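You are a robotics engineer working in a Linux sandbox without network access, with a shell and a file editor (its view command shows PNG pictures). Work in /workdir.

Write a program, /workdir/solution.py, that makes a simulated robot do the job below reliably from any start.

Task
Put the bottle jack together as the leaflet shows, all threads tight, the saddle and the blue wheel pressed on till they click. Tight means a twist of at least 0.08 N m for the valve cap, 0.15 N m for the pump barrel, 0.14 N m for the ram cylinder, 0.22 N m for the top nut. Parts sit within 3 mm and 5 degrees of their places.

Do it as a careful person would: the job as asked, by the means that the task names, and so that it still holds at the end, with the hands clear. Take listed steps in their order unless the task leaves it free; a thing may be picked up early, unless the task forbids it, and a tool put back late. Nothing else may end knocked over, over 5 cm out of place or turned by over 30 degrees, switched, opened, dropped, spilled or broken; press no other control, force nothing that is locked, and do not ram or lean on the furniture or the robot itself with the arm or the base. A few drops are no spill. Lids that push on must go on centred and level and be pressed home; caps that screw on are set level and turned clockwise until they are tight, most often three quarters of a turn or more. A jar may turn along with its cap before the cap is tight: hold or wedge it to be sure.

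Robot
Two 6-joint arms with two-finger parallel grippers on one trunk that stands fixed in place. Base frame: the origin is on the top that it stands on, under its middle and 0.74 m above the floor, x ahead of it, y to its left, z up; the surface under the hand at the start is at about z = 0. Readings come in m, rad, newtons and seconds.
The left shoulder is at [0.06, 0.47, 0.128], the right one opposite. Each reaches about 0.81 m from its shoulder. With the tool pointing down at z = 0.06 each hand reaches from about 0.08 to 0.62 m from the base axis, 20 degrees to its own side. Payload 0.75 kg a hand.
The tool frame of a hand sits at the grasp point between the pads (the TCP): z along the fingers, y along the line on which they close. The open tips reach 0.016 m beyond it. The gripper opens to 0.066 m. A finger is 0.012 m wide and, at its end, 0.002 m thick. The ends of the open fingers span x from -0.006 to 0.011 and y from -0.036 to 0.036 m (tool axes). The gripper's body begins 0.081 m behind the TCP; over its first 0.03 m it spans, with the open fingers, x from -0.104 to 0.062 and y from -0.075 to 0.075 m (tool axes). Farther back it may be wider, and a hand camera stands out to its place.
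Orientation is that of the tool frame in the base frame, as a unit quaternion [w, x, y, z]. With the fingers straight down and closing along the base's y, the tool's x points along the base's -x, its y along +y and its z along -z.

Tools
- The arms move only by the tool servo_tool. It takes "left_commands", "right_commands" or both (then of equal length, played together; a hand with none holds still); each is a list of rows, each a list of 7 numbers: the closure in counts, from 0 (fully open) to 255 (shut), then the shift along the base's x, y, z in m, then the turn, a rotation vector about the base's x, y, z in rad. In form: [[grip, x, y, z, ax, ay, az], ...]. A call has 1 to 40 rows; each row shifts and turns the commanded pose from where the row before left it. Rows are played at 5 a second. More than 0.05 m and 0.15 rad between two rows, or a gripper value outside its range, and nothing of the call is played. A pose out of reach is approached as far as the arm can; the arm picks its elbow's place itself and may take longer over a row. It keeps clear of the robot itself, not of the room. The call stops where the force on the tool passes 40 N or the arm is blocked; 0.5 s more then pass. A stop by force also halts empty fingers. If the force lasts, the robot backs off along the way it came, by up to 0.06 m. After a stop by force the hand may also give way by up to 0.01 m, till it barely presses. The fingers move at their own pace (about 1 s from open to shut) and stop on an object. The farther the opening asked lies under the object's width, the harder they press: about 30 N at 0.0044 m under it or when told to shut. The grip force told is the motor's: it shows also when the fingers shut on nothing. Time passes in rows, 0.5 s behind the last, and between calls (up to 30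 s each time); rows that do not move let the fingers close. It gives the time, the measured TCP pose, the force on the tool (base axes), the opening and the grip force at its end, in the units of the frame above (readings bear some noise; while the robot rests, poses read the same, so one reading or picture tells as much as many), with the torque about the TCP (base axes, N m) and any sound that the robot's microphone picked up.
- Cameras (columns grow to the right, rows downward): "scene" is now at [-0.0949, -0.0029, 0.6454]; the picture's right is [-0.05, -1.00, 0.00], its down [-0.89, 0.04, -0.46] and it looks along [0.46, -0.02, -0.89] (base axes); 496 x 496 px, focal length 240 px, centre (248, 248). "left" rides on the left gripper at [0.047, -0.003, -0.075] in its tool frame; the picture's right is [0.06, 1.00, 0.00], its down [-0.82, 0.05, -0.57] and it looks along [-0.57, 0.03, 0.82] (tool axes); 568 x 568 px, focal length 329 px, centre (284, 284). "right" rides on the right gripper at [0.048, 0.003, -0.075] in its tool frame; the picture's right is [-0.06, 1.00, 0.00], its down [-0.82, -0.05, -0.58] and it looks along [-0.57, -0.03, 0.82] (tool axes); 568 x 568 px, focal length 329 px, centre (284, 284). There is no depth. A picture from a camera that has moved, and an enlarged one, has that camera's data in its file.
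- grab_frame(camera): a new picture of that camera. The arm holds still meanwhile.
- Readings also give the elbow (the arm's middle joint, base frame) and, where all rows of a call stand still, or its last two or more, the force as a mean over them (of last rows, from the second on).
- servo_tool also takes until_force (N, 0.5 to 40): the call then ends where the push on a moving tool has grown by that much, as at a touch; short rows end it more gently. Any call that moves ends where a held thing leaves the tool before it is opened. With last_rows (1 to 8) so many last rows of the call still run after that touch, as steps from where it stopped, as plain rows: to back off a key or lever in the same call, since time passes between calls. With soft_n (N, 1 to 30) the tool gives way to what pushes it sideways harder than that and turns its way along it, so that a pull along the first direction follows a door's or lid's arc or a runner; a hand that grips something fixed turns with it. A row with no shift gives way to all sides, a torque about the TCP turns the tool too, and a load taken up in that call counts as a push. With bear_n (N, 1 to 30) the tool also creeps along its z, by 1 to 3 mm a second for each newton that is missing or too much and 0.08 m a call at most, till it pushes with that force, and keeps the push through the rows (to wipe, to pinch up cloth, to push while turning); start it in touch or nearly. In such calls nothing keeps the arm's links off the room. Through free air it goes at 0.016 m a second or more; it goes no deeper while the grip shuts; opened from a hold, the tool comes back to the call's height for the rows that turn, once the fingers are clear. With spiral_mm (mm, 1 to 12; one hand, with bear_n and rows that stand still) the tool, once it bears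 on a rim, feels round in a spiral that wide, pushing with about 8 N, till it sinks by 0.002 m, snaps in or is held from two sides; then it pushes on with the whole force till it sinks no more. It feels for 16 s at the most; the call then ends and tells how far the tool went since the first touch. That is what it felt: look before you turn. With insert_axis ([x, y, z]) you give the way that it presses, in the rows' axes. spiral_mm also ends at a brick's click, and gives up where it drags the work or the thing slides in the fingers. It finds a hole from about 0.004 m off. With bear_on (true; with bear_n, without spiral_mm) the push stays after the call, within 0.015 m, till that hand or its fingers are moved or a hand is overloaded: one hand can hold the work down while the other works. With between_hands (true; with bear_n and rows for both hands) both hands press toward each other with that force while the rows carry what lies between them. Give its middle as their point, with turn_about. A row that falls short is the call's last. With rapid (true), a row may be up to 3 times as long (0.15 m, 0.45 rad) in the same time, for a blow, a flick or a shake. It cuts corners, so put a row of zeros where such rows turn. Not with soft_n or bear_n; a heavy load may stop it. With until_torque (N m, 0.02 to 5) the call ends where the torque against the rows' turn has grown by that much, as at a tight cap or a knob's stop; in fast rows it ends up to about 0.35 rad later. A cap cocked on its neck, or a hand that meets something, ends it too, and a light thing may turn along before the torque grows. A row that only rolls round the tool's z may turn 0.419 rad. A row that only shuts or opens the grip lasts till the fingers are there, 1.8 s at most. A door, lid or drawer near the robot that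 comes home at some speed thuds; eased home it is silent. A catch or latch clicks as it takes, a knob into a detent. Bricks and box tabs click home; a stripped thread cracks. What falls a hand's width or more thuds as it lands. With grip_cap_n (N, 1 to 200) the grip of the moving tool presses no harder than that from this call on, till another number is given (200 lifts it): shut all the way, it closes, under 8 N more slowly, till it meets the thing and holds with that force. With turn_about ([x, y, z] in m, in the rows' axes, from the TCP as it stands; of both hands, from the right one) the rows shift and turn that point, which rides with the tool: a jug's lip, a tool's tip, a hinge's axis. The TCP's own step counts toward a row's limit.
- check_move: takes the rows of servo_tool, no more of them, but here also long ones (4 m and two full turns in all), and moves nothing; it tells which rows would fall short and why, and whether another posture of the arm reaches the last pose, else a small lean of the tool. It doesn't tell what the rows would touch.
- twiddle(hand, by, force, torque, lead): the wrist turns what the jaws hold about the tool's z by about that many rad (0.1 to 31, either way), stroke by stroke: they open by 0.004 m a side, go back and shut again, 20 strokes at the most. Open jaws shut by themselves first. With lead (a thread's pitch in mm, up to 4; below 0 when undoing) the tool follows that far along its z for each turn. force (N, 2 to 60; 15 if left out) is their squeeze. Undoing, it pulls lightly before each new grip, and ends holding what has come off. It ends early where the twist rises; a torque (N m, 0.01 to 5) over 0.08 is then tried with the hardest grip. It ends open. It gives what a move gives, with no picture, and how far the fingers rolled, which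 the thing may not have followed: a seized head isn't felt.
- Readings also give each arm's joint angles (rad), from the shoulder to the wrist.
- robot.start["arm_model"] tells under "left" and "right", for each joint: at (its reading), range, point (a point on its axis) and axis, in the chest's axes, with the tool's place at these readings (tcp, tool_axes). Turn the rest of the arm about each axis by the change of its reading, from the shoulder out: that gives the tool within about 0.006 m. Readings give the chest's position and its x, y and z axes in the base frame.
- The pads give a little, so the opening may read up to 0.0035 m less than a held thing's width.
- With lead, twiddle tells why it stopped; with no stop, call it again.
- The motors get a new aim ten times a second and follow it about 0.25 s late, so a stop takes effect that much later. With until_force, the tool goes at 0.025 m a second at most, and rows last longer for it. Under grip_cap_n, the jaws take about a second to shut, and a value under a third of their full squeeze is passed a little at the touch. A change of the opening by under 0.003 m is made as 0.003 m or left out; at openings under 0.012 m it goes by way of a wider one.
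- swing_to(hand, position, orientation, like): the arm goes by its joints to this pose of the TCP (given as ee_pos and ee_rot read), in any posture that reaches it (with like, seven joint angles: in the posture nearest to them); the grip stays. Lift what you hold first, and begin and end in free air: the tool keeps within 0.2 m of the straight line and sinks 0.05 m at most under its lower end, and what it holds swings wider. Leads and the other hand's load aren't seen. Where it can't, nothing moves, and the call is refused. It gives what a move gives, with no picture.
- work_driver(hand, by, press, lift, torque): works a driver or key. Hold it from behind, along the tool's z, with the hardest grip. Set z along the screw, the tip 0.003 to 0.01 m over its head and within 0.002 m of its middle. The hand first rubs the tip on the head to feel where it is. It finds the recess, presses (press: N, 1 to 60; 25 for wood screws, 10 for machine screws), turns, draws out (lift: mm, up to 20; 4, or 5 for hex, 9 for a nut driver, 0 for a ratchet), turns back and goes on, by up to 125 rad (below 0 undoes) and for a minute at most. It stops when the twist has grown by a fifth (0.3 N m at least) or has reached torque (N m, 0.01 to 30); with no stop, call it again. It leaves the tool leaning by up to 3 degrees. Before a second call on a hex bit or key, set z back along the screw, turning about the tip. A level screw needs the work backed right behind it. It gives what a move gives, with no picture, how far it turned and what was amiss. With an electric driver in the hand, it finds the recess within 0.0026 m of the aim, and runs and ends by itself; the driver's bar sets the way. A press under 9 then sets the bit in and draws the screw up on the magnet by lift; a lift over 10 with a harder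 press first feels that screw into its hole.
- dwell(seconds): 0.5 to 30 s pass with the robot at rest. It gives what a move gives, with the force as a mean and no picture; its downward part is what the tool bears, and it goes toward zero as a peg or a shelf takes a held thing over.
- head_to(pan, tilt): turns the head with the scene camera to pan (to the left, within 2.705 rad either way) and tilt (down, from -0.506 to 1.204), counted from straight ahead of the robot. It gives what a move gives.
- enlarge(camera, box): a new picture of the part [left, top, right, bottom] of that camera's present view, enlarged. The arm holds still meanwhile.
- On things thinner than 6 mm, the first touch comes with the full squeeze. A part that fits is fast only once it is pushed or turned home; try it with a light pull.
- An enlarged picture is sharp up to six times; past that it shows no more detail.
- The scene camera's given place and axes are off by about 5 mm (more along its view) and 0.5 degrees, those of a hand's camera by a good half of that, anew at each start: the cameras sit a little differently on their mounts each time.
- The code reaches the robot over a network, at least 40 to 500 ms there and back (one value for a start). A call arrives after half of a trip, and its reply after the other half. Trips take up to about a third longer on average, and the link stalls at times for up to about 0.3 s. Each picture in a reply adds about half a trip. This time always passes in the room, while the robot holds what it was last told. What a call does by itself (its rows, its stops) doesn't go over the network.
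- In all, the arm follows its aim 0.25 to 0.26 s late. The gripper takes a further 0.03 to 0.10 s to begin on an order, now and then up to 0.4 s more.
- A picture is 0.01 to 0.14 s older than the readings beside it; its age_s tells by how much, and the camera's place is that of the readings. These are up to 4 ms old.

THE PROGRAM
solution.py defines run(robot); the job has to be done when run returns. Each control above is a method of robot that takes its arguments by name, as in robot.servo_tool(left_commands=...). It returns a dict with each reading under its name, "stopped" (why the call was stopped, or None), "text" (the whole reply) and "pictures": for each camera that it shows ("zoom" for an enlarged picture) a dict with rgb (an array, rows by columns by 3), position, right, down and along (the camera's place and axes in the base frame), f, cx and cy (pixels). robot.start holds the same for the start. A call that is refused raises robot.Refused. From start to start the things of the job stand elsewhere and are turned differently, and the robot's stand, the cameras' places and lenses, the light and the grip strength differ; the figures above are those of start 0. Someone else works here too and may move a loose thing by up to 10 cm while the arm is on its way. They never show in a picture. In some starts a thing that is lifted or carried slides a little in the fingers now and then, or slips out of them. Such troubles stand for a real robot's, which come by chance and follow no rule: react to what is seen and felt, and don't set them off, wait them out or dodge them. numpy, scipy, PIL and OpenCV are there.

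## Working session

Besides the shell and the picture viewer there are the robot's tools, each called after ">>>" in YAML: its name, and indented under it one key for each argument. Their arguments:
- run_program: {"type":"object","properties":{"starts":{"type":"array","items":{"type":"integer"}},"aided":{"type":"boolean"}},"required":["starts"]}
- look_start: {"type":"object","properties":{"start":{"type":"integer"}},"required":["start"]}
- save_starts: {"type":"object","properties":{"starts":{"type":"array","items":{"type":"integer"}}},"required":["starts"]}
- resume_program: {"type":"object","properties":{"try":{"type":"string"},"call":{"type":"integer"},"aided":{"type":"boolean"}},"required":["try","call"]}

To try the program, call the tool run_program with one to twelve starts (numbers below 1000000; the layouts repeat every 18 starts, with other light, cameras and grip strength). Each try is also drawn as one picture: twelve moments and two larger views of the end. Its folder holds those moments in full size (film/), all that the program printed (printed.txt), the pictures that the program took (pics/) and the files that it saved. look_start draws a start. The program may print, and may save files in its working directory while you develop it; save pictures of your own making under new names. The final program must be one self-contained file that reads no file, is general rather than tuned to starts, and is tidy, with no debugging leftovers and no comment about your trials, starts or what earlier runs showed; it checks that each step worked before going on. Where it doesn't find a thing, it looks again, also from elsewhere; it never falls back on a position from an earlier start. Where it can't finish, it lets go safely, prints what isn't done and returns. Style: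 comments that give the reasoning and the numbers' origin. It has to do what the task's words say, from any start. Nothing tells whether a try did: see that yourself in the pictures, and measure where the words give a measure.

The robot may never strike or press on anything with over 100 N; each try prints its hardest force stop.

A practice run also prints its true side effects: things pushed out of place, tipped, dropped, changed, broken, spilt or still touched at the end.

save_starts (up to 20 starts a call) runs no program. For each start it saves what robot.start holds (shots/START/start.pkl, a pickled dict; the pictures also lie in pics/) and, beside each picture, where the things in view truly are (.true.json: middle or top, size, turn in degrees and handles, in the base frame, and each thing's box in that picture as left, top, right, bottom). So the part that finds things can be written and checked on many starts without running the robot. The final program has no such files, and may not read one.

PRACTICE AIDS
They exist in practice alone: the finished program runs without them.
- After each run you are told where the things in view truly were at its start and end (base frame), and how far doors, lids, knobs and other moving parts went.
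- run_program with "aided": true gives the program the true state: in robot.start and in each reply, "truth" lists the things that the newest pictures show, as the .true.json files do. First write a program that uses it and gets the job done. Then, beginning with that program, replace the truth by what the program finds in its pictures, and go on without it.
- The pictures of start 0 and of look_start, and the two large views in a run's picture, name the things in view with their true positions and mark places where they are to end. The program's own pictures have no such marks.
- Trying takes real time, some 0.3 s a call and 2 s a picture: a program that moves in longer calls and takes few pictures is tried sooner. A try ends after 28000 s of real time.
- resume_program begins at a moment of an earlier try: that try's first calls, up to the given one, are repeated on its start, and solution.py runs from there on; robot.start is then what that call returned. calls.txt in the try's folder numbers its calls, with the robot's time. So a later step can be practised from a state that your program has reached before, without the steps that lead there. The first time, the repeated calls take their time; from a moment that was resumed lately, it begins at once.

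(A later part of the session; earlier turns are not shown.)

```bash
cd /workdir/dev; cat m9_job.py
```

```text
# ---------------------------------------------------------------- handling things

SPRINGINESS = 0.87 * MM   # how far the aim lies beyond a touch for each newton
TIPS = np.array([3, 0, 16.6]) * MM   # the middle between the fingertips, in the tool's axes


class Hands(Bench):
    """Taking things up, setting them down and sliding the base."""

    def lookout(self, arm, thing, tool):
        """Joint angles from which to look at a thing before it is taken: on the way in, unless the
        view from there is too flat or too close to tell where it lies."""
        room, poses = self.room(arm), [drawn_back(tool, 0.07)]
        for far, lean in itertools.product((0.19, 0.25), (0, 0.3, -0.3, 0.6, -0.6)):
            rot = turn(tool[:3, 1] * lean) @ swing(tool[:3, 2], -Z) @ tool[:3, :3]
            poses.append(pose(thing.centre - rot @ carry(arm.mount, [0, -0.2 * far, far]), rot))
        for T in poses:
            camera, q = T @ arm.mount, arm.joints(T)
            seen = carry(inv(camera) @ thing.T, skin_of(thing.kind))
            if (unit(thing.centre - camera[:3, 3])[2] < -0.7 and np.mean(np.abs(seen[:, :2] / seen[:, 2:]).max(axis=1) < 0.8) > 0.9
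                    and (T is poses[0] or leeway(q) > 0 and room.clearance(q, OPEN) > 0.015)):
                return q
        return arm.joints(poses[0])

    def refind(self, arm, thing, tool):
        """Correct a loose thing's pose from a picture by the hand that is to take it."""
        solids = SHAPE[thing.kind]
        self.travel(arm, self.lookout(arm, thing, tool))
        for again in (False, True):
            pic = self.go_and_look(arm, thing.centre, 0.22) if again else arm.look()
            if pic is None:
                break
            others = seen_by(pic, self.bodies(without=[thing])) + arm.in_view()
            reach = 0.025 * pic.f / np.linalg.norm(thing.centre - pic.T[:3, 3])
            score, T = settle(pic, solids, thing.T, reach, others)
            # From afar, the ends of these are hard to tell apart.
            if thing.kind in ("barrel", "lever", "ram") and abs(T[2, 2]) < 0.5:
                other_way = settle(pic, solids, spun(solids, T, HALF), 6, others)
                log("other way", other_way[0])
                if other_way[0] > score + 0.02:
                    score, T = other_way
            log("refind", thing.kind, score, (T - thing.T)[:3, 3] * 1e3, turn_of(T @ inv(thing.T))[2] / DEG, pic=pic, kind=thing.kind, T=T, width=arm.width, mount=arm.mount)
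            if score > 0.62:
                thing.T = T
                return
        self.loose.remove(thing)
        raise Trouble("the %s is not where it was" % thing.kind)

    def check_load(self, arm, pic):
        """Correct the load's pose in the fingers, and tell whether it has swivelled between
        them. It is taken to have moved only where that fits the picture clearly better."""
        thing, held = arm.load
        prior, pads, fingers = inv(arm.mount) @ held, inv(held) @ pose(PAD), arm.in_view(load=False)
        solids = SHAPE[thing.kind]

        whole = Outline(pic, solids, prior, fingers).weight.sum() + 1e-9

        def fitted(start, slide, swivel, reaches):
            T, doubt = start, [slide * MM, min(slide, 1.2) * 0.6 * MM, slide * MM, min(swivel, 1) * DEG, swivel * DEG, min(swivel, 1) * DEG]
            for reach in reaches:
                T, share, _ = fit(pic, solids, T, doubt, fingers, reach, start, pads)
            # A quarter of any outline finds edges by chance, and a pose that shows less of it proves less.
            return (share - 0.25) * min(1, Outline(pic, solids, T, fingers).weight.sum() / whole), T

        first, trials = fitted(prior, 0.7, 0.4, (6, 4)), [fitted(prior, 3, 3 if heavy(arm) else 1, (20, 10, 4))]
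        # The flutes on the wheel's rim would pass for its edges at a swivel.
        if first[0] < 0.35 and arm.jolted and thing.kind != "wheel":
            trials += [fitted(prior @ pads @ pose(rot=Y * swivel * DEG) @ inv(pads), 2, 6, (10, 4)) for swivel in range(-40, 41, 8)]
        elif first[0] < 0.35:
            trials += [fitted(shifted(prior, -pic.T[2, :3] * by), 3, 1, (10, 4)) for by in (0.005, 0.01)]
        second = max(trials, key=lambda trial: trial[0])
        seen = arm.mount @ (second if second[0] > first[0] + 0.08 else first)[1]
        log("load", thing.kind, arm.jolted, arm.width * 1e3, *[(round(s, 2), step_between(pose(PAD), arm.mount @ T @ pads) * ([1e3] * 3 + [1 / DEG] * 3)) for s, T in (first, second)], pic=pic, kind=thing.kind, held=held, seen=seen, mount=arm.mount, width=arm.width)
        arm.load = thing, seen
        swivel = wrap(np.arctan2(seen[0, 2], -seen[2, 2]) - arm.hold.lean)
        if abs(swivel) > 5 * DEG:
            arm.hold = arm.hold._replace(lean=arm.hold.lean + swivel)
        return abs(swivel) > 5 * DEG

    def check_base(self, arm, pic, earlier=None):
        """Correct the base's place. Gives its pose as seen from here, which takes in what the arm's own is still
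        off by. From close up there may be too little of it to see; what was seen just before then holds."""
        others = seen_by(pic, self.bodies(without=[self.base])) + arm.in_view()
        T = prior = inv(pic.T) @ self.base.T
        if len(Outline(pic, self.base.solids, T, others).points) < 60:
            log("base out of view")
            return self.base.T
        for reach in (12, 5):
            T, share, _ = fit(pic, self.base.solids, T, [4 * MM, 4 * MM, 1.5 * MM, 0.3 * DEG, 0.3 * DEG, 2 * DEG], others, reach, prior)
        seen = pic.T @ T
        log("base", share, step_between(self.base.T, seen) * ([1e3] * 3 + [1 / DEG] * 3), pic=pic, Tc=T, mount=arm.mount, width=arm.width, n=len(self.to_fit))
        if share < 0.35:
            if earlier is None:
                raise Trouble("the base is not where it was")
            return earlier
        self.base.T = upright(seen)
        return seen

    def close_on(self, arm, tool, kind, without=()):
        """Go in to a hold, with the fingers as far open as there is room for, and close them."""
        width, room = HOLDS[kind][0] * MM, self.room(arm, without)
        way = [arm.joints(drawn_back(tool, by)) for by in (0, 0.015)]
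        arm.open_to(width + next((more for more in (0.018, 0.013) if all(
            room.clearance(q, min(OPEN, width + more), enough=MM, table=False) >= MM for q in way)), 0.008))
        if arm.off(drawn_back(tool, 0.07), TIPS) > 0.022:
            self.travel(arm, arm.joints(drawn_back(tool, 0.07)))
        arm.line_to(drawn_back(tool, 0.025))
        arm.settle_at(drawn_back(tool, 0.025), 2.5 * MM)
        arm.settle_at(tool, 0.8 * MM)
        arm.settle_at(tool, 1.5 * MM)
        log("at hold", step_between(tool, arm.T) * 1e3)
        if kind in RINGS and arm.hold.station == FLUSH:
            self.bear(arm, -Z, 2)
        arm.grip(0)
        log("gripped", arm.width * 1e3, step_between(tool, arm.T) * 1e3)

    def pick(self, thing, move):
        """Take a thing up, unless it turns out to lie so differently that the move has to be planned anew."""
        arm, width = move.arm, HOLDS[thing.kind][0] * MM
        thing.T, arm.hold, arm.jolted = move.start.T, move.hold, False
        self.park(self.other(arm))
        arm.open_to(width + 0.018)
        self.refind(arm, thing, move.take)
        hold = inv(move.start.T) @ move.take
        site = Site({arm: self.room(arm, [thing])}, thing.kind, thing.T)
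        strain, way = site.strain(arm, thing.T @ hold)
        if strain == np.inf or site.squeeze(arm, way) == np.inf or np.linalg.norm(turn_of(inv(move.start.T) @ thing.T)) > 0.5:
            return False
        self.close_on(arm, thing.T @ hold, thing.kind, [thing])
        self.loose.remove(thing)
        self.lifted.add(thing.kind)
        if abs(arm.width - width) > min(3.5 * MM, 0.7 * width):
            raise Trouble("the fingers did not close on the %s" % thing.kind)
        held = inv(arm.T) @ thing.T
        # The fingers have brought it into the middle between them.
        arm.load = thing, shifted(held, -Y * carry(held, carry(hold, PAD))[1])
        self.ease(arm)
        # The first millimetres go slowly and straight, off the washer's peg and clear of the neighbours.
        start = arm.T
        for height in (0.006, 0.013):
            arm.step_to(shifted(start, Z * height))
        # Under a load the arm trails its aim by centimetres.
        arm.settle_at(shifted(start, Z * 0.04), 6 * MM)
        return True

    def aim(self, arm, S, tool):
        """The tool's pose that puts its load at S, turned about the load's axis so as to be like tool."""
        thing, held = arm.load
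        spin = yaw_of(inv(S) @ tool @ held)
        if thing.kind == "lever":
            spin = np.round(spin / HALF) * HALF
        return S @ pose(rot=Z * spin) @ inv(held)

    def bear(self, arm, way, force, seconds=1.0, **options):
        arm.push = -way[2] * force
        return arm.play([STILL] * round(seconds * 5), bear_n=force, insert_axis=[float(v) for v in way], **options)

    def circle(self, arm, radius):
        """Go once round a small circle with a light push down. The hand trails its aim by some 1.5 mm."""
        angles = np.linspace(0, 1.25 * FULL, 16)
        marks = np.zeros((len(angles) + 2, 6))
        marks[1:-1, :2] = radius * np.c_[np.cos(angles), np.sin(angles)]
        return arm.play(np.diff(marks, axis=0), bear_n=2, insert_axis=[0, 0, -1])

    def press(self, arm, tool, force, done=lambda: False):
        """Press straight down over a pose of the tool, up to a force. Bearing down strays by a millimetre
        for each 4 N, so it goes in steps that take that out. Gives how far over that pose the hand gets."""
        wound = np.zeros(6)
        for _ in range(24):
            if done() or arm.force[2] > force:
                break
            wound += arm.step_to(shifted(tool, Z * ((arm.T - tool)[2, 3] - 0.003)))
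            log("press", (arm.T - tool)[:3, 3] * 1e3, arm.force)
        arm.play([STILL] * 4)
        height = (arm.T - tool)[2, 3]
        arm.shift_aim(-wound)
        return height

    def ease(self, arm):
        """Take the downward push off, so that the hand doesn't lurch when it opens. What the
        reading has beyond the push that was asked for is the joints' friction."""
        push, arm.push = min(arm.force[2], arm.push + 1), 0
        if push > 2:
            arm.play([np.r_[Z * push * SPRINGINESS, 0, 0, 0]])

    def let_go(self, arm):
        self.ease(arm)
        if arm.closure == 255:
            arm.grip(opening(arm.width))
        arm.load = None
        log("let go", arm.T[:3, 3] * 1e3, arm.force)
        self.draw_back(arm)

    def draw_back(self, arm):
        # The first millimetres go in steps, as the hand strays sideways when it sets off.
        start, room = arm.T, self.room(arm)
        for by in (0.005, 0.012):
            arm.step_to(drawn_back(start, by))
        ends = [q for q in (arm.joints(drawn_back(start, by)) for by in (0.045, 0.065, 0.085)) if leeway(q) > -0.05]
        if ends:
            arm.line_to(tool_at(arm.shoulder, next((q for q in ends if room.clearance(q, arm.width) > 0.012), ends[-1])))

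    def put(self, arm, S, tool):
        """Set the load down on the table."""
        thing, _ = arm.load
        self.travel(arm, arm.joints(shifted(self.aim(arm, S, tool), Z * 0.04)))
        self.check_load(arm, arm.look())
        tool = self.aim(arm, S, tool)
        arm.line_to(shifted(tool, Z * 0.012), speed=0.012)
        arm.settle_at(shifted(tool, Z * 0.003), 1.5 * MM)
        reply = self.bear(arm, -Z, 2, 1.4)
        log("put", state(arm, tool, Z, reply))
        thing.T = shifted(S, ((arm.T @ arm.load[1])[:3, 3] - S[:3, 3]) * [1, 1, 0])
        self.loose.append(thing)
        self.let_go(arm)

    def set_down(self, arm):
        """Set the load down wherever that is easiest. A ring goes back on its rack if it can; on the
        table the fingertips stand out beyond it, and it falls that little."""
        (thing, _), rooms = arm.load, {arm: self.room(arm)}
        racked = [Site(rooms, thing.kind, thing.T)] if thing.kind in RINGS and thing.T[2, 3] > 0.01 else []
        station, lean, _, cant = arm.hold
        lift = (FLUSH - station + 6 * abs(np.sin(lean)) + 8 * abs(np.sin(cant))) * MM if thing.kind in RINGS else 0
        for sites, fall in ((racked, 0), (stages(rooms, thing.kind, [arm.T[:3, 3]], lift), lift)):
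            cost, tool, site = min(((*site.best(arm, arm.hold), site) for site in sites),
                                   key=lambda offer: offer[0], default=(np.inf, None, None))
            if cost < np.inf:
                self.put(arm, site.T, tool)
                thing.T = shifted(thing.T, -Z * fall)
                return
        raise Trouble("there is no place to set the %s down" % thing.kind)

    def rake(self, thing):
        """Push a thing that no hand can take toward free room, with closed fingers. It has to be looked for anew then."""
        skin, centre = carry(thing.T, skin_of(thing.kind)), thing.centre * [1, 1, 0]
        rooms = rooms_of(self, self.bodies(without=[thing]))
        ways = sorted((turn(Z * yaw) for yaw in np.arange(0, FULL, FULL / 16)), key=lambda way: -sum(
            rooms[self.arms["left"]].gap(skin + way @ Y * far, table=False) for far in (0.01, 0.04, 0.06)))
        for way, share, cant, lean, roll, arm in itertools.product(ways[:9], (0.55, 0.75), (0, 25, -25), (0, 30, -30), (0, HALF), rooms):
            height, (across, along, up) = share * skin[:, 2].max(), ((skin - centre) @ way).T
            # The fingers' backs slope by one in two.
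            behind = np.min((along - (up - height) / 2)[(up > height - 2 * MM) & (np.abs(across) < 0.012)], initial=0) - 3 * MM
            tool = pose(centre + way @ [0, behind, height], way @ turn(Z * roll) @ DOWN @ turn(X * cant * DEG) @ turn(Y * lean * DEG)) @ pose(-TIPS)
            path = [shifted(tool, Z * 0.05), tool, shifted(tool, way @ Y * 0.045)]
            if all(leeway(q) > 0 and rooms[arm].clearance(q, 0, enough=MM) > 0 for q in map(arm.joints, path)):
                log("rake", thing.kind, arm.side, way @ Y, share, cant, lean, roll, behind * 1e3)
                self.park(self.other(arm))
                arm.grip(0.002)
                self.travel(arm, arm.joints(path[0]))
                for by in (0.02, 0):
                    arm.settle_at(shifted(tool, Z * by))
                self.loose.remove(thing)
                arm.line_to(path[2], speed=0.004)
                self.draw_back(arm)
                raise Trouble("the %s had to be pushed out of its corner" % thing.kind)
        raise Trouble("no hand can get at the %s" % thing.kind)

    def set_aside(self, thing, places):
        """Take one step toward getting a thing clear of the base at these places."""
        thing = blocker(self, thing, None) or thing
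        move = move_aside(self, thing, places)
        if move is None:
            self.rake(thing)
        log("aside", thing.kind, move.cost, move.arm.side, move.goal.T[:3, 3] * 1e3)
< truncated lines 267-501 >
...-PAD)

        # Each stroke starts with the pads squarely on the part's axis.
        square = self.base.T @ seat.T @ hold_on(Hold(station))
        square = rolled(square, yaw_of(inv(square) @ tool))
        low, high = self.free_roll(arm, square, width)
        low, high = min(low, -stroke(kind) / 2), max(high, stroke(kind) / 2)
        low = max(low, min(-HALF / 2, high - HALF) - 0.6 * (kind == "nut"))
        flats = FULL / 6 if kind == "nut" else 0.01   # the fingers must come back onto the nut's flats
        log("strokes", low, high)
        self.ease(arm)
        arm.load, turned, stops, firm = None, 0, 0, 0
        for _ in range(int(2.5 * thread / min(high - low, HALF)) + 8):
            back = low + (turned - low) % flats
            start = rolled(square, back, min(0, turned / thread - 1) * seat.short)
            arm.grip(width)
            arm.follow([np.r_[arm.q[:5], arm.joints(start)[5]]], speed=0.08, rapid=True)
            arm.settle_at(start, 1.2 * MM, PAD, tries=4)
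            arm.grip(0)
            if abs(arm.width - size * MM) > (8 if kind == "nut" else 3.5) * MM:
                raise Trouble("the fingers did not close on the %s" % kind)
            # A stop takes a quarter of a second, so the end of the thread is neared slowly.
            by, brisk = min(high - back, HALF), 0.9 * thread - turned
            by, speed = (min(by, brisk), 0.035) if brisk > 0.3 and not stops else (by, 0.01)
            before, roll, twist = arm.T, arm.q[5], arm.twist
            reply = arm.follow([arm.joints(rolled(before, angle, angle / thread * seat.short + MM))
                                for angle in np.linspace(0, by, 12)[1:]], speed, until_torque=1.5 * torque)
            gain = arm.q[5] - roll
            turned += gain
            if gain > 0.3:
                square = shifted(square, self.off_axis(before, arm.T, square))
            log("stroke", turned, "twist", twist, arm.twist, "off", step_between(start, before)[:3] * 1e3, (carry(arm.T, PAD) - carry(before, PAD)) * 1e3, "sq", (carry(square, PAD) - carry(self.base.T, seat.T[:3, 3]))[:2] * 1e3, arm.force, arm.width * 1e3, (reply["stopped"] or "")[:20], reply["text"].count("heard"))
            # One stop might be a rub. The thread is at its end when a fresh grip gets no farther than
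            # the pads and joints give; thrice, if it should be longer than it has been so far.
            stops = stops + 1 if reply["stopped"] else 0
            firm = firm + 1 if stops and gain < 0.45 else 0
            if stops >= 2 and firm >= (1 if turned > 0.75 * thread else 3):
                return arm.grip(width)
            if turned > 2 * thread:
                break
        raise Trouble("the %s does not get tight" % kind)

    @staticmethod
    def off_axis(before, after, square):
        """By how much to shift the hand for its next stroke. The last one went round the part's true axis, which
        moves if the base does, and ended with that axis between the pads. Along them, it may lie on their middle 2.5 mm."""
        R, (a, b, aimed) = (after @ inv(before))[:2, :2], (carry(T, PAD)[:2] for T in (before, after, square))
        along = before[:2, 0] @ (np.linalg.solve(np.eye(2) - R, b - R @ a) - aimed)
        shifts = 0.7 * (along - np.clip(along, -1.5 * MM, MM)), 0.8 * after[:2, 1] @ (b - aimed)
        return np.r_[np.c_[before[:2, 0], after[:2, 1]] @ np.clip(shifts, -2 * MM, 2 * MM), 0]

    def reach_over(self, seat, station, width, leans=(0,)):
        """Bring an empty hand over a part that is on its seat. Gives the arm, and its tool's pose for that place on the part."""
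        site = seat_site(rooms_of(self, self.bodies()), Seat(seat.kind, seat.T[:3, 3] / MM, 20), self.base)
        site.width = width
        cost, tool, arm = min(((*site.best(arm, Hold(station, lean * DEG)), arm) for arm in self.arms.values() for lean in leans),
                              key=lambda offer: offer[0] + 0.3 * np.linalg.norm(offer[2].T[:3, 3] - site.T[:3, 3]))
        if cost == np.inf:
            raise Trouble("no hand can get at the %s" % seat.kind)
        log("reach over", seat.kind, cost, arm.side, (inv(self.base.T) @ tool)[:2, 0])
        hold = inv(self.base.T) @ tool
        self.park(self.other(arm))
        self.travel(arm, arm.joints(drawn_back(tool, 0.045)))
        arm.grip(opening(width))
        return arm, self.check_base(arm, arm.look()) @ hold

    def centre_seal(self, arm, tool, off):
        """Close the fingers round a seal that lies off its spigot by that much, as nearly along that as there is room
        for. tool has its tips on the seal's seat. On the tank, they reach under that for a side that hangs down.
        Gives the tool's pose as it has been turned, or None if the seal jams the fingers."""
        room, tips = self.room(arm), carry(tool, TIPS)
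        low, aside = Z * (0.002 if tips[2] < 0.05 else -0.006), 0.5 * off
        tools = [pose(tips + low, Z * roll) @ pose(-tips) @ tool for roll in np.arange(-90, 91, 15) * DEG]
        ways = [(T, arm.joints(shifted(T, aside))) for T in tools if np.linalg.norm(off) > 2.2 * MM]
        tool = max((T for T, q in ways if leeway(q) > 0 and room.clearance(q, OPEN, enough=MM) > 0.5 * MM),
                   key=lambda T: abs(T[:3, 1] @ off), default=shifted(tool, low))
        arm.follow([np.r_[arm.q[:5], arm.joints(tool)[5]]])
        for height in (0.018, 0):
            arm.settle_at(shifted(tool, aside + Z * height), 1.5 * MM)
        arm.settle_at(tool, 0.8 * MM)
        arm.grip(0.053)
        log("centred", off * 1e3, tool[:2, 1], (arm.T - tool)[:3, 3] * 1e3, arm.width * 1e3, arm.force)
        closed = arm.width < 54.7 * MM
        arm.grip(0.062)
        arm.step_to(shifted(tool, Z * 0.022 - low))
        return shifted(tool, -low) if closed else None

    def tamp_seal(self, arm, tool, shift):
        """Press the seal down with both tips on its wall, that many mm to one side of its
        middle if there is room. Gives how high over its seat they end, and leaves them over it."""
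        room, width = self.room(arm), 2 * WALL * MM - MM
        for shift in shift * np.array([1, 0.8, 0.6, 0]):
            at, width = nudged(tool, [shift * MM, 0, 0, 0, 0, 0]), (2 * np.sqrt(WALL ** 2 - shift ** 2) - 1) * MM
            if room.clearance(arm.joints(shifted(at, Z * 0.004)), width, enough=MM, tips=False) > 0:
                break
        arm.grip(width)
        arm.settle_at(shifted(at, Z * 0.019), 0.6 * MM)
        height = self.press(arm, at, 24)
        log("pressed", shift, height * 1e3)
        for by in (0.01, 0.022):
            arm.step_to(shifted(at, Z * by))
        return height

    def press_seal(self, arm, seat):
        """Centre the seal on its spigot and press it down, till it is seen there and the tips end its thickness of 4 mm
        over its seat. One that has jammed askew is rocked free. Gives how it lies, or None if it is not home."""
        lie, height = self.look_at(seat, arm), 0
        for _ in range(4):
            if lie is None:
                break
            arm, tool = self.reach_over(seat, 10, 0.056)
            tool = shifted(tool, carry(self.base.T, seat.T[:3, 3]) - carry(tool, TIPS))
            tool = self.centre_seal(arm, tool, self.base.T[:3, :2] @ lie[:2, 3])
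            shifts, height = (17, -17, 0) if height > 6.5 * MM else (0,), 0
            for shift in () if tool is None else shifts:
                height = self.tamp_seal(arm, tool, shift)
            self.draw_back(arm)
            lie = self.look_at(seat, arm)
            if lie is not None and 2.5 * MM < height < 6.5 * MM and np.linalg.norm(lie[:2, 3]) < 2.2 * MM:
                return lie
        return None

    def click(self, arm, seat):
        """Press the part on till it clicks, which takes up to 25 N: in the fingers, and where they slide on it, with their tips."""
        for force in (12, 19) if arm and arm.load else ():
            if arm.clicks == self.clicks:
                reply = self.bear(arm, -Z, force, 2.4)
                log("press", force, state2(arm, arm.T, Z, reply))
        if arm and arm.clicks > self.clicks:
            return arm
        if arm:
            self.let_go(arm)
        top = 2 * middle(SHAPE[seat.kind])[2]
        arm, tool = self.reach_over(seat, top / MM + 7, 0.006, (0, 15, -15, 30, -30))
        tool = shifted(tool, carry(self.base.T @ seat.T, Z * top) - carry(tool, TIPS))
        arm.grip(0.006)
        arm.settle_at(shifted(tool, Z * (seat.short + 0.004)))
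        clicks = arm.clicks
        self.press(arm, tool, 28, lambda: arm.clicks > clicks)
        return arm

    def how_it_lies(self, arm, seat, pic):
        """How well a picture shows the part at its seat, and its pose in the seat's axes. A seal
        may also lie level on top of its spigot, be jammed on it, or hang down on one side."""
        base = inv(pic.T) @ self.check_base(arm, pic)
        others, home, trials = [(self.base.solids, base)] + arm.in_view(), base @ seat.T, []
        amiss = [pose(Z * 0.01)] + [pose(rot=Z * side) @ pose((off * MM, 0, 3.5 * MM), Y * tilt * DEG)
                                    for off, tilt in ((2, 8), (5.5, 14)) for side in np.arange(0, FULL, FULL / 6)]
        for start, play in [(np.eye(4), 0.6)] + [(T, 1.5) for T in amiss if seat.kind == "seal"]:
            T = prior = home @ start
            for reach in (8, 4):
                T, share, _ = fit(pic, SHAPE[seat.kind], T, [play * MM, play * MM, 2.5 * MM, 2 * play * DEG, 2 * play * DEG, 20 * DEG],
                                  others, reach, prior)
            trials.append((share, inv(home) @ T))
        best = max(trials, key=lambda trial: trial[0])
        log("seated", seat.kind, trials[0][0], best[0], best[1][:3, 3] * 1e3, np.arccos(min(1, best[1][2, 2])) / DEG, pic=pic, Tc=home @ best[1], base=base, kind=seat.kind, n=len(self.to_fit), mount=arm.mount, width=arm.width)
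        return max(trials, key=lambda trial: trial[0])

    def look_at(self, seat, arm):
        """The part's pose in its seat's axes, or None if it is not seen there. The hand that has just left it looks
        first; where that leaves doubt, the nearer hand looks from two sides. Up to 45 % of its outline may find edges
        at an empty seat in one view, but hardly in most."""
        place, views = carry(self.base.T @ seat.T, middle(SHAPE[seat.kind])), []
        for along in [None] * bool(arm) + [unit(self.base.T[:3, :3] @ [0, side, -1.5]) for side in (1, -1)]:
            if along is not None:
                arm = self.nearer_arm(place)
            pic = arm.look() if along is None else self.go_and_look(arm, place, 0.16, along)
            with contextlib.suppress(Trouble):
                views += [self.how_it_lies(arm, seat, pic)] if pic else []
            if views and views[-1][0] > 0.5:
                return views[-1][1]
        if not views:
            raise Trouble("the base is not where it was")
        if np.median([share for share, _ in views]) > 0.38:
            return max(views, key=lambda view: view[0])[1]
        return None

    def fit_part(self, seat):
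        arm = None
        if not self.placed:
            arm, tool = self.insert(seat)
            self.placed = True
        if seat.kind in SCREWED:
            if arm is None:
                arm, tool = self.reach_over(seat, HOLDS[seat.kind][1][0], HOLDS[seat.kind][0] * MM)
            self.screw(arm, seat, tool)
        elif seat.kind in CLICKED:
            arm = self.click(arm, seat)
        elif seat.kind == "tank" and arm:
            self.bear(arm, -Z, 12, 2)   # firmly onto its seal
        elif seat.kind == "lever" and arm:
            self.push_lever_home(arm, seat, tool)
        if arm:
            self.let_go(arm)
        if (self.press_seal(arm, seat) if seat.kind == "seal" else self.look_at(seat, arm)) is None:
            self.placed = False
            raise Trouble("the %s is not on its seat" % seat.kind)
        self.base.fitted = self.base.fitted + seat.solids
        self.to_fit.pop(0)
        self.placed = False

    def recover(self, seat, regrip):
        """After a trouble: get clear, and find out where everything is."""
        for arm in self.arms.values():
            if not self.parked(arm):
                self.last_seen = arm.T[:3, 3]
                self.placed &= not arm.load
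                self.withdraw(arm, seat)
        self.refresh()
        for arm in self.arms.values():
            if heavy(arm) or arm.load and regrip:
                self.set_down(arm)
        self.measure_base()
        if self.placed or seat.kind in self.missing():
            self.placed = self.look_at(seat, None) is not None
        self.search(any_rest=True)

    def work(self):
        """Go through the steps. A step that goes wrong is tried again from what is then seen."""
        failures, settled = 0, False
        while self.to_fit:
            seat = self.to_fit[0]
            try:
                if failures:
                    self.recover(seat, regrip=failures % 2 == 0)
                if not settled and not any(arm.load for arm in self.arms.values()):
                    self.place_base()
                    settled = True
                    save(self, "placed")  # DEV
                self.fit_part(seat)
                failures = 0
                save(self, str(len(STEPS) - len(self.to_fit) - 1))  # DEV
            except Trouble as trouble:
                print("Trouble with the %s: %s." % (seat.kind, trouble))
                log("TROUBLE", trouble)
                failures, settled = failures + 1, False
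                save(self, "trouble%d" % Spy.calls)  # DEV
                if failures > 7 or max(arm.clock for arm in self.arms.values()) > PATIENCE:
                    raise

    def leave(self):
        """End with empty hands that are clear of everything. A load for which
        there is no good place is lowered till it touches, and let go there."""
        for arm in self.arms.values():
            with contextlib.suppress(Trouble):
                if self.to_fit and not self.parked(arm):
                    self.withdraw(arm, self.to_fit[0])
                if arm.load:
                    self.set_down(arm)
            with contextlib.suppress(Trouble):
                if arm.load:
                    self.park(arm)
                    for _ in range(4):
                        self.bear(arm, -Z, 3, 6)
                    self.let_go(arm)
                self.park(arm)


def run(robot):
    robot = Spy(robot)  # DEV
    job = Job(robot)
    try:
        job = begin(job)  # DEV
        job.survey() if job.base.T is None else None  # DEV
        job.work()
        print("The jack is put together.")
    except (Trouble, robot.Refused) as trouble:
        print("Stopped, as %s. Not fitted: %s." % (trouble, ", ".join(seat.kind for seat in job.to_fit)))
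    if job.base.T is not None:
        job.leave()
```

```bash
cd /workdir/dev; sed -n 262,505p m9_job.py
```

```text
        thing = blocker(self, thing, None) or thing
        move = move_aside(self, thing, places)
        if move is None:
            self.rake(thing)
        log("aside", thing.kind, move.cost, move.arm.side, move.goal.T[:3, 3] * 1e3)
        if self.pick(thing, move):
            self.put(move.arm, move.goal.T, move.leave)

    def slide_base(self, slide):
        """Pull the base along by its post. The aim is always a centimetre ahead, so it runs on till the base follows."""
        arm = slide.arm
        self.park(self.other(arm))
        arm.open_to(0.05)
        self.travel(arm, arm.joints(drawn_back(self.base.T @ slide.hold, 0.07)))
        start = upright(self.check_base(arm, arm.look()))
        self.close_on(arm, start @ slide.hold, "base")
        if abs(arm.width - HOLDS["base"][0] * MM) > 6 * MM and abs(arm.width - 0.023) > 3.5 * MM:
            raise Trouble("the fingers did not close on the base's post")
        hold, scale = inv(start) @ arm.T, np.array([1, 1, 0, 0, 0, 0.1])
        whole = row_between(start, slide.goal) * scale
        length, wound = np.linalg.norm(whole), np.zeros(6)
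        # Pulling up by some 9 N takes that much off the table's friction.
        arm.play([np.r_[Z * 0.008, 0, 0, 0]])
        for _ in range(2):
            for _ in range(10 + int(length / 0.003)):
                self.base.T = upright(arm.T @ inv(hold))
                done = row_between(start, self.base.T) * scale @ whole / length
                if done > length - 0.002:
                    break
                wound += arm.step_to(between(start, slide.goal, min(1, (max(done, 0) + 0.01) / length)) @ hold)
                log("drag", done * 1e3, step_between(slide.goal, arm.T @ inv(hold)) * ([1e3] * 3 + [1 / DEG] * 3), arm.force, arm.width * 1e3)
            # The post twists in the fingers by some degrees, which has to be made up for.
            pic = arm.look()
            share, seen, _ = self.base_in(pic, arm)
            log("dragged", share, step_between(slide.goal, pic.T @ seen) * ([1e3] * 3 + [1 / DEG] * 3))
            if share > 0.45:
                self.base.T = upright(pic.T @ seen)
                hold = inv(self.base.T) @ arm.T
        arm.shift_aim(-wound)
        arm.play([np.r_[-Z * 0.008, 0, 0, 0]])
        self.let_go(arm)
        self.measure_base()

    def place_base(self):
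        """See to it that the base stands where the arms reach all of it and the handle has room."""
        for _ in range(3):
            slide = None if suits(self, self.base.T, 1.7) else best_slide(self)
            if slide is None:
                return
            log("slide", slide.arm.side, slide.cost, (slide.goal - self.base.T)[:2, 3], wrap(yaw_of(slide.goal) - yaw_of(self.base.T)) / DEG, [t.kind for t in slide.in_the_way(self)])
            for _ in range(12):
                for thing in slide.in_the_way(self)[:1]:
                    self.set_aside(thing, slide.places)
            if slide.in_the_way(self):
                raise Trouble("the base's way can't be cleared")
            self.slide_base(slide)


# ---------------------------------------------------------------- the job

PATIENCE = 7200   # seconds after which no step is tried anew; the job takes about a third of that


class Job(Hands):

    def fetch(self, seat):
        """Take a part for that seat, by way of the table if need be. Gives the arm, and its tool's pose at the seat."""
        for arm in self.arms.values():
            if arm.load:
                site = seat_site({arm: Room(arm, self.bodies())}, seat, self.base)
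                cost, tool = site.best(arm, arm.hold) if arm.load[0].kind == seat.kind else (np.inf, None)
                if cost < np.inf:
                    return arm, tool
                self.set_down(arm)
        for _ in range(12):
            things = [thing for thing in self.loose if thing.kind == seat.kind]
            if not things:
                raise Trouble("the %s is not to be seen" % seat.kind)
            thing = min(things, key=lambda thing: np.linalg.norm(thing.centre - self.base.centre))
            if thing.doubtful:
                self.inspect(thing)
                continue
            other = blocker(self, thing, seat)
            if other:
                self.set_aside(other, [self.base.T])
                continue
            move = first_move(self, thing, seat)
            if move is None:
                self.rake(thing)
            log("plan", seat.kind, move.cost, move.arm.side, "tilts", [round(np.arccos(np.clip(-T[2, 2], -1, 1)) / DEG) for T in (move.take, move.leave)], "to", move.goal.T[:3, 3] * 1e3, "cam", (inv(self.base.T) @ move.leave)[:2, 0], "hold", move.hold)
            if self.pick(thing, move):
                if move.goal.seat:
                    return move.arm, move.leave
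                self.put(move.arm, move.goal.T, move.leave)
        raise Trouble("the %s can't be taken" % seat.kind)

    def bring(self, arm, seat, tool):
        """Bring the load to just before its seat. Gives the tool's pose with it seated."""
        out = self.base.T[:3, :3] @ seat.way
        self.park(self.other(arm))
        self.travel(arm, arm.joints(shifted(self.aim(arm, self.base.T @ seat.entry, tool), out * (seat.clear + 0.024))))
        base = None
        for back in (seat.clear + 0.012, seat.depth + 0.002):
            pic = arm.look()
            swivelled = self.check_load(arm, pic)
            base = self.check_base(arm, pic, base)
            tool = self.aim(arm, base @ seat.entry, tool)
            if swivelled and not seat_site({arm: self.room(arm)}, seat, self.base).admits(arm, tool):
                raise Trouble("the %s has swivelled in the fingers" % seat.kind)
            self.advance(arm, tool, out, back)
        for _ in range(4):
            left, aside = self.miss(arm, tool, out)
            if aside > 0.5 * MM:
                arm.step_to(shifted(tool, out * max(left - 0.5 * MM, seat.depth + 0.7 * MM)))
                log("trim", state(arm, tool, out))
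        return tool

    @staticmethod
    def miss(arm, tool, out):
        """How far the load's leading end is from where it is with the tool at that pose: along the way in, and across it."""
        end = arm.load[1][:3, 3]
        off = carry(arm.T, end) - carry(tool, end)
        return off @ out, np.linalg.norm(np.cross(off, out))

    def advance(self, arm, tool, out, back, tries=2):
        """Go in till the tool is that far back from a pose. Steps that all go the same way leave the joints' friction
        as it is, so each takes out what the last one strayed by. It ends where the hand doesn't follow."""
        left, stuck = self.miss(arm, tool, out)[0], 0
        for _ in range(40):
            if left < back + MM or stuck == tries:
                break
            was = left
            arm.step_to(shifted(tool, out * max(back, left - np.clip(0.4 * (left - back), 0.003, 0.014))))
            left = self.miss(arm, tool, out)[0]
            stuck = stuck + 1 if left > was - 0.7 * MM else 0
            log("advance", state(arm, tool, out))

    def push_in(self, arm, seat, tool):
        """Push the load in lightly. Where it catches on a rim, feel round for the way in. Gives how far it is short of its seat."""
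        out = self.base.T[:3, :3] @ seat.way

        def left():
            return self.miss(arm, tool, out)[0]

        # Under the spiral's 8 N a washer or a spring would swivel out of the fingers.
        frail = seat.kind in ("washer", "spring")
        self.advance(arm, tool, out, seat.depth - 0.003, tries=1 if frail else 2)
        for radius in (0, 1.7, 2.5, 3.3, 4) if frail else (0, 3, 4):
            if radius and frail:
                reply = self.circle(arm, radius * MM)
                log("circle", state(arm, tool, out, reply))
            elif radius:
                reply = self.bear(arm, -out, 8, spiral_mm=radius)
                log("spiral", state(arm, tool, out, reply))
            was = np.inf
            for _ in range(12):
                if left() > was - 0.5 * MM:
                    break
                was = left()
                # A push strays sideways, so a long bore is followed in steps once the part is in it.
                if seat.short + 0.02 < was < seat.depth - 0.008:
                    self.advance(arm, tool, out, seat.short + 0.01)
                reply = self.bear(arm, -out, 2 if frail else 4, 1 + np.clip(left() - seat.short, 0, 0.016) / 0.016)
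                log("bear", state(arm, tool, out, reply))
            if self.miss(arm, tool, out)[1] > 0.007:   # it has slid off beside its seat
                break
            # Fingers that have taken a valve low meet the port first; let go, it drops the rest.
            if left() < seat.short + (7 if seat.kind == "valve" else 2.5) * MM:
                return left()
        raise Trouble("the %s does not go in" % seat.kind)

    def push_lever_home(self, arm, seat, tool):
        """Slide the lever along the fork's floor up to its back wall, which brings the holes in line.
        Where its nose catches in a hole of the fork, it tries again nearer to either side."""
        out, across = self.base.T[:3, :2].T
        home, left = shifted(tool, -out * np.linalg.norm(seat.entry - seat.T) + Z * self.miss(arm, tool, Z)[0]), 0
        self.ease(arm)
        for aside in (0, 1.5, -1.5, 3, -3):
            lane = shifted(home, across * aside * MM)
            if aside:
                arm.step_to(shifted(lane, out * (left + 0.002)))
            self.advance(arm, lane, out, 0)
            reply = self.bear(arm, -out, 3, 2)
            log("home", aside, state(arm, home, out, reply))
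            left = self.miss(arm, home, out)[0]
            if left < 2.2 * MM:
                return
        raise Trouble("the lever does not go home")

    def withdraw(self, arm, seat):
        """Get a hand clear of whatever it was at, with its load if it has one."""
        if arm.load:
            out = self.base.T[:3, :3] @ seat.way
            off = (arm.T @ arm.load[1] - self.base.T @ seat.entry)[:3, 3]
            start, far = arm.T, seat.clear + 0.02 - off @ out
            if np.linalg.norm(np.cross(off, out)) > 0.015 or far < 0:
                out, far = Z, max(0, 0.05 - carry(arm.T @ arm.load[1], skin_of(arm.load[0].kind))[:, 2].min())
            self.ease(arm)
            arm.jolted = True
            for by in np.arange(0.005, far + 0.01, 0.012):
                arm.step_to(shifted(start, out * by))
        elif self.room(arm).clearance(arm.q, arm.width) < 0.012 or arm.T[2, 3] < 0.15:
            self.let_go(arm)

    def insert(self, seat):
        """Fetch the part and put it on its seat. Gives the arm, which still holds it, and its tool's pose."""
        for last in (False, False, True):
            arm, tool = self.fetch(seat)
            tool, thing = self.bring(arm, seat, tool), arm.load[0]
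            self.clicks = arm.clicks
            if seat.kind == "seal":   # there is no room for a finger between it and its spigot, so it drops the last bit
                arm.step_to(shifted(tool, Z * seat.short))
                log("lowered", state(arm, tool, Z))
                return arm, tool
            short = self.push_in(arm, seat, tool)
            # The cylinder's ends look alike, but only one has a thread. The other sinks to the floor of the ring.
            if seat.kind != "cylinder" or short > 0.4 * seat.short or not thing.either_way or last:
                return arm, tool
            self.withdraw(arm, seat)
            self.set_down(arm)
            thing.T, thing.either_way = thing.T @ overturned(EITHER_WAY["cylinder"]), False

    def free_roll(self, arm, tool, width):
        """How far the open hand can roll back and forth from that pose, within its range and without touching."""
        room, q, roll = self.room(arm), arm.joints(tool), np.eye(6)[5]

        def free(angle):
            return leeway(q + roll * angle) > 0 and room.clearance(q + roll * angle, width, enough=0.005, tips=False) > 2 * MM

        return [max([0, *itertools.takewhile(free, sign * np.arange(0.04, HALF, 0.04))], key=abs) for sign in (-1, 1)]

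    def screw(self, arm, seat, tool):
        """Turn the part till it is tight, in strokes as long as there is room for."""
        kind, (torque, pitch) = seat.kind, SCREWED[seat.kind]
        size, (station, *_) = HOLDS[kind]
        width = min(OPEN, (size + (18 if kind == "nut" else 12)) * MM)
        thread = FULL * seat.short / (pitch * MM)

        def rolled(T, angle, down=0.0):
            return T @ pose(PAD + Z * down, Z * angle) @ pose(-PAD)

        # Each stroke starts with the pads squarely on the part's axis.
        square = self.base.T @ seat.T @ hold_on(Hold(station))
        square = rolled(square, yaw_of(inv(square) @ tool))
```

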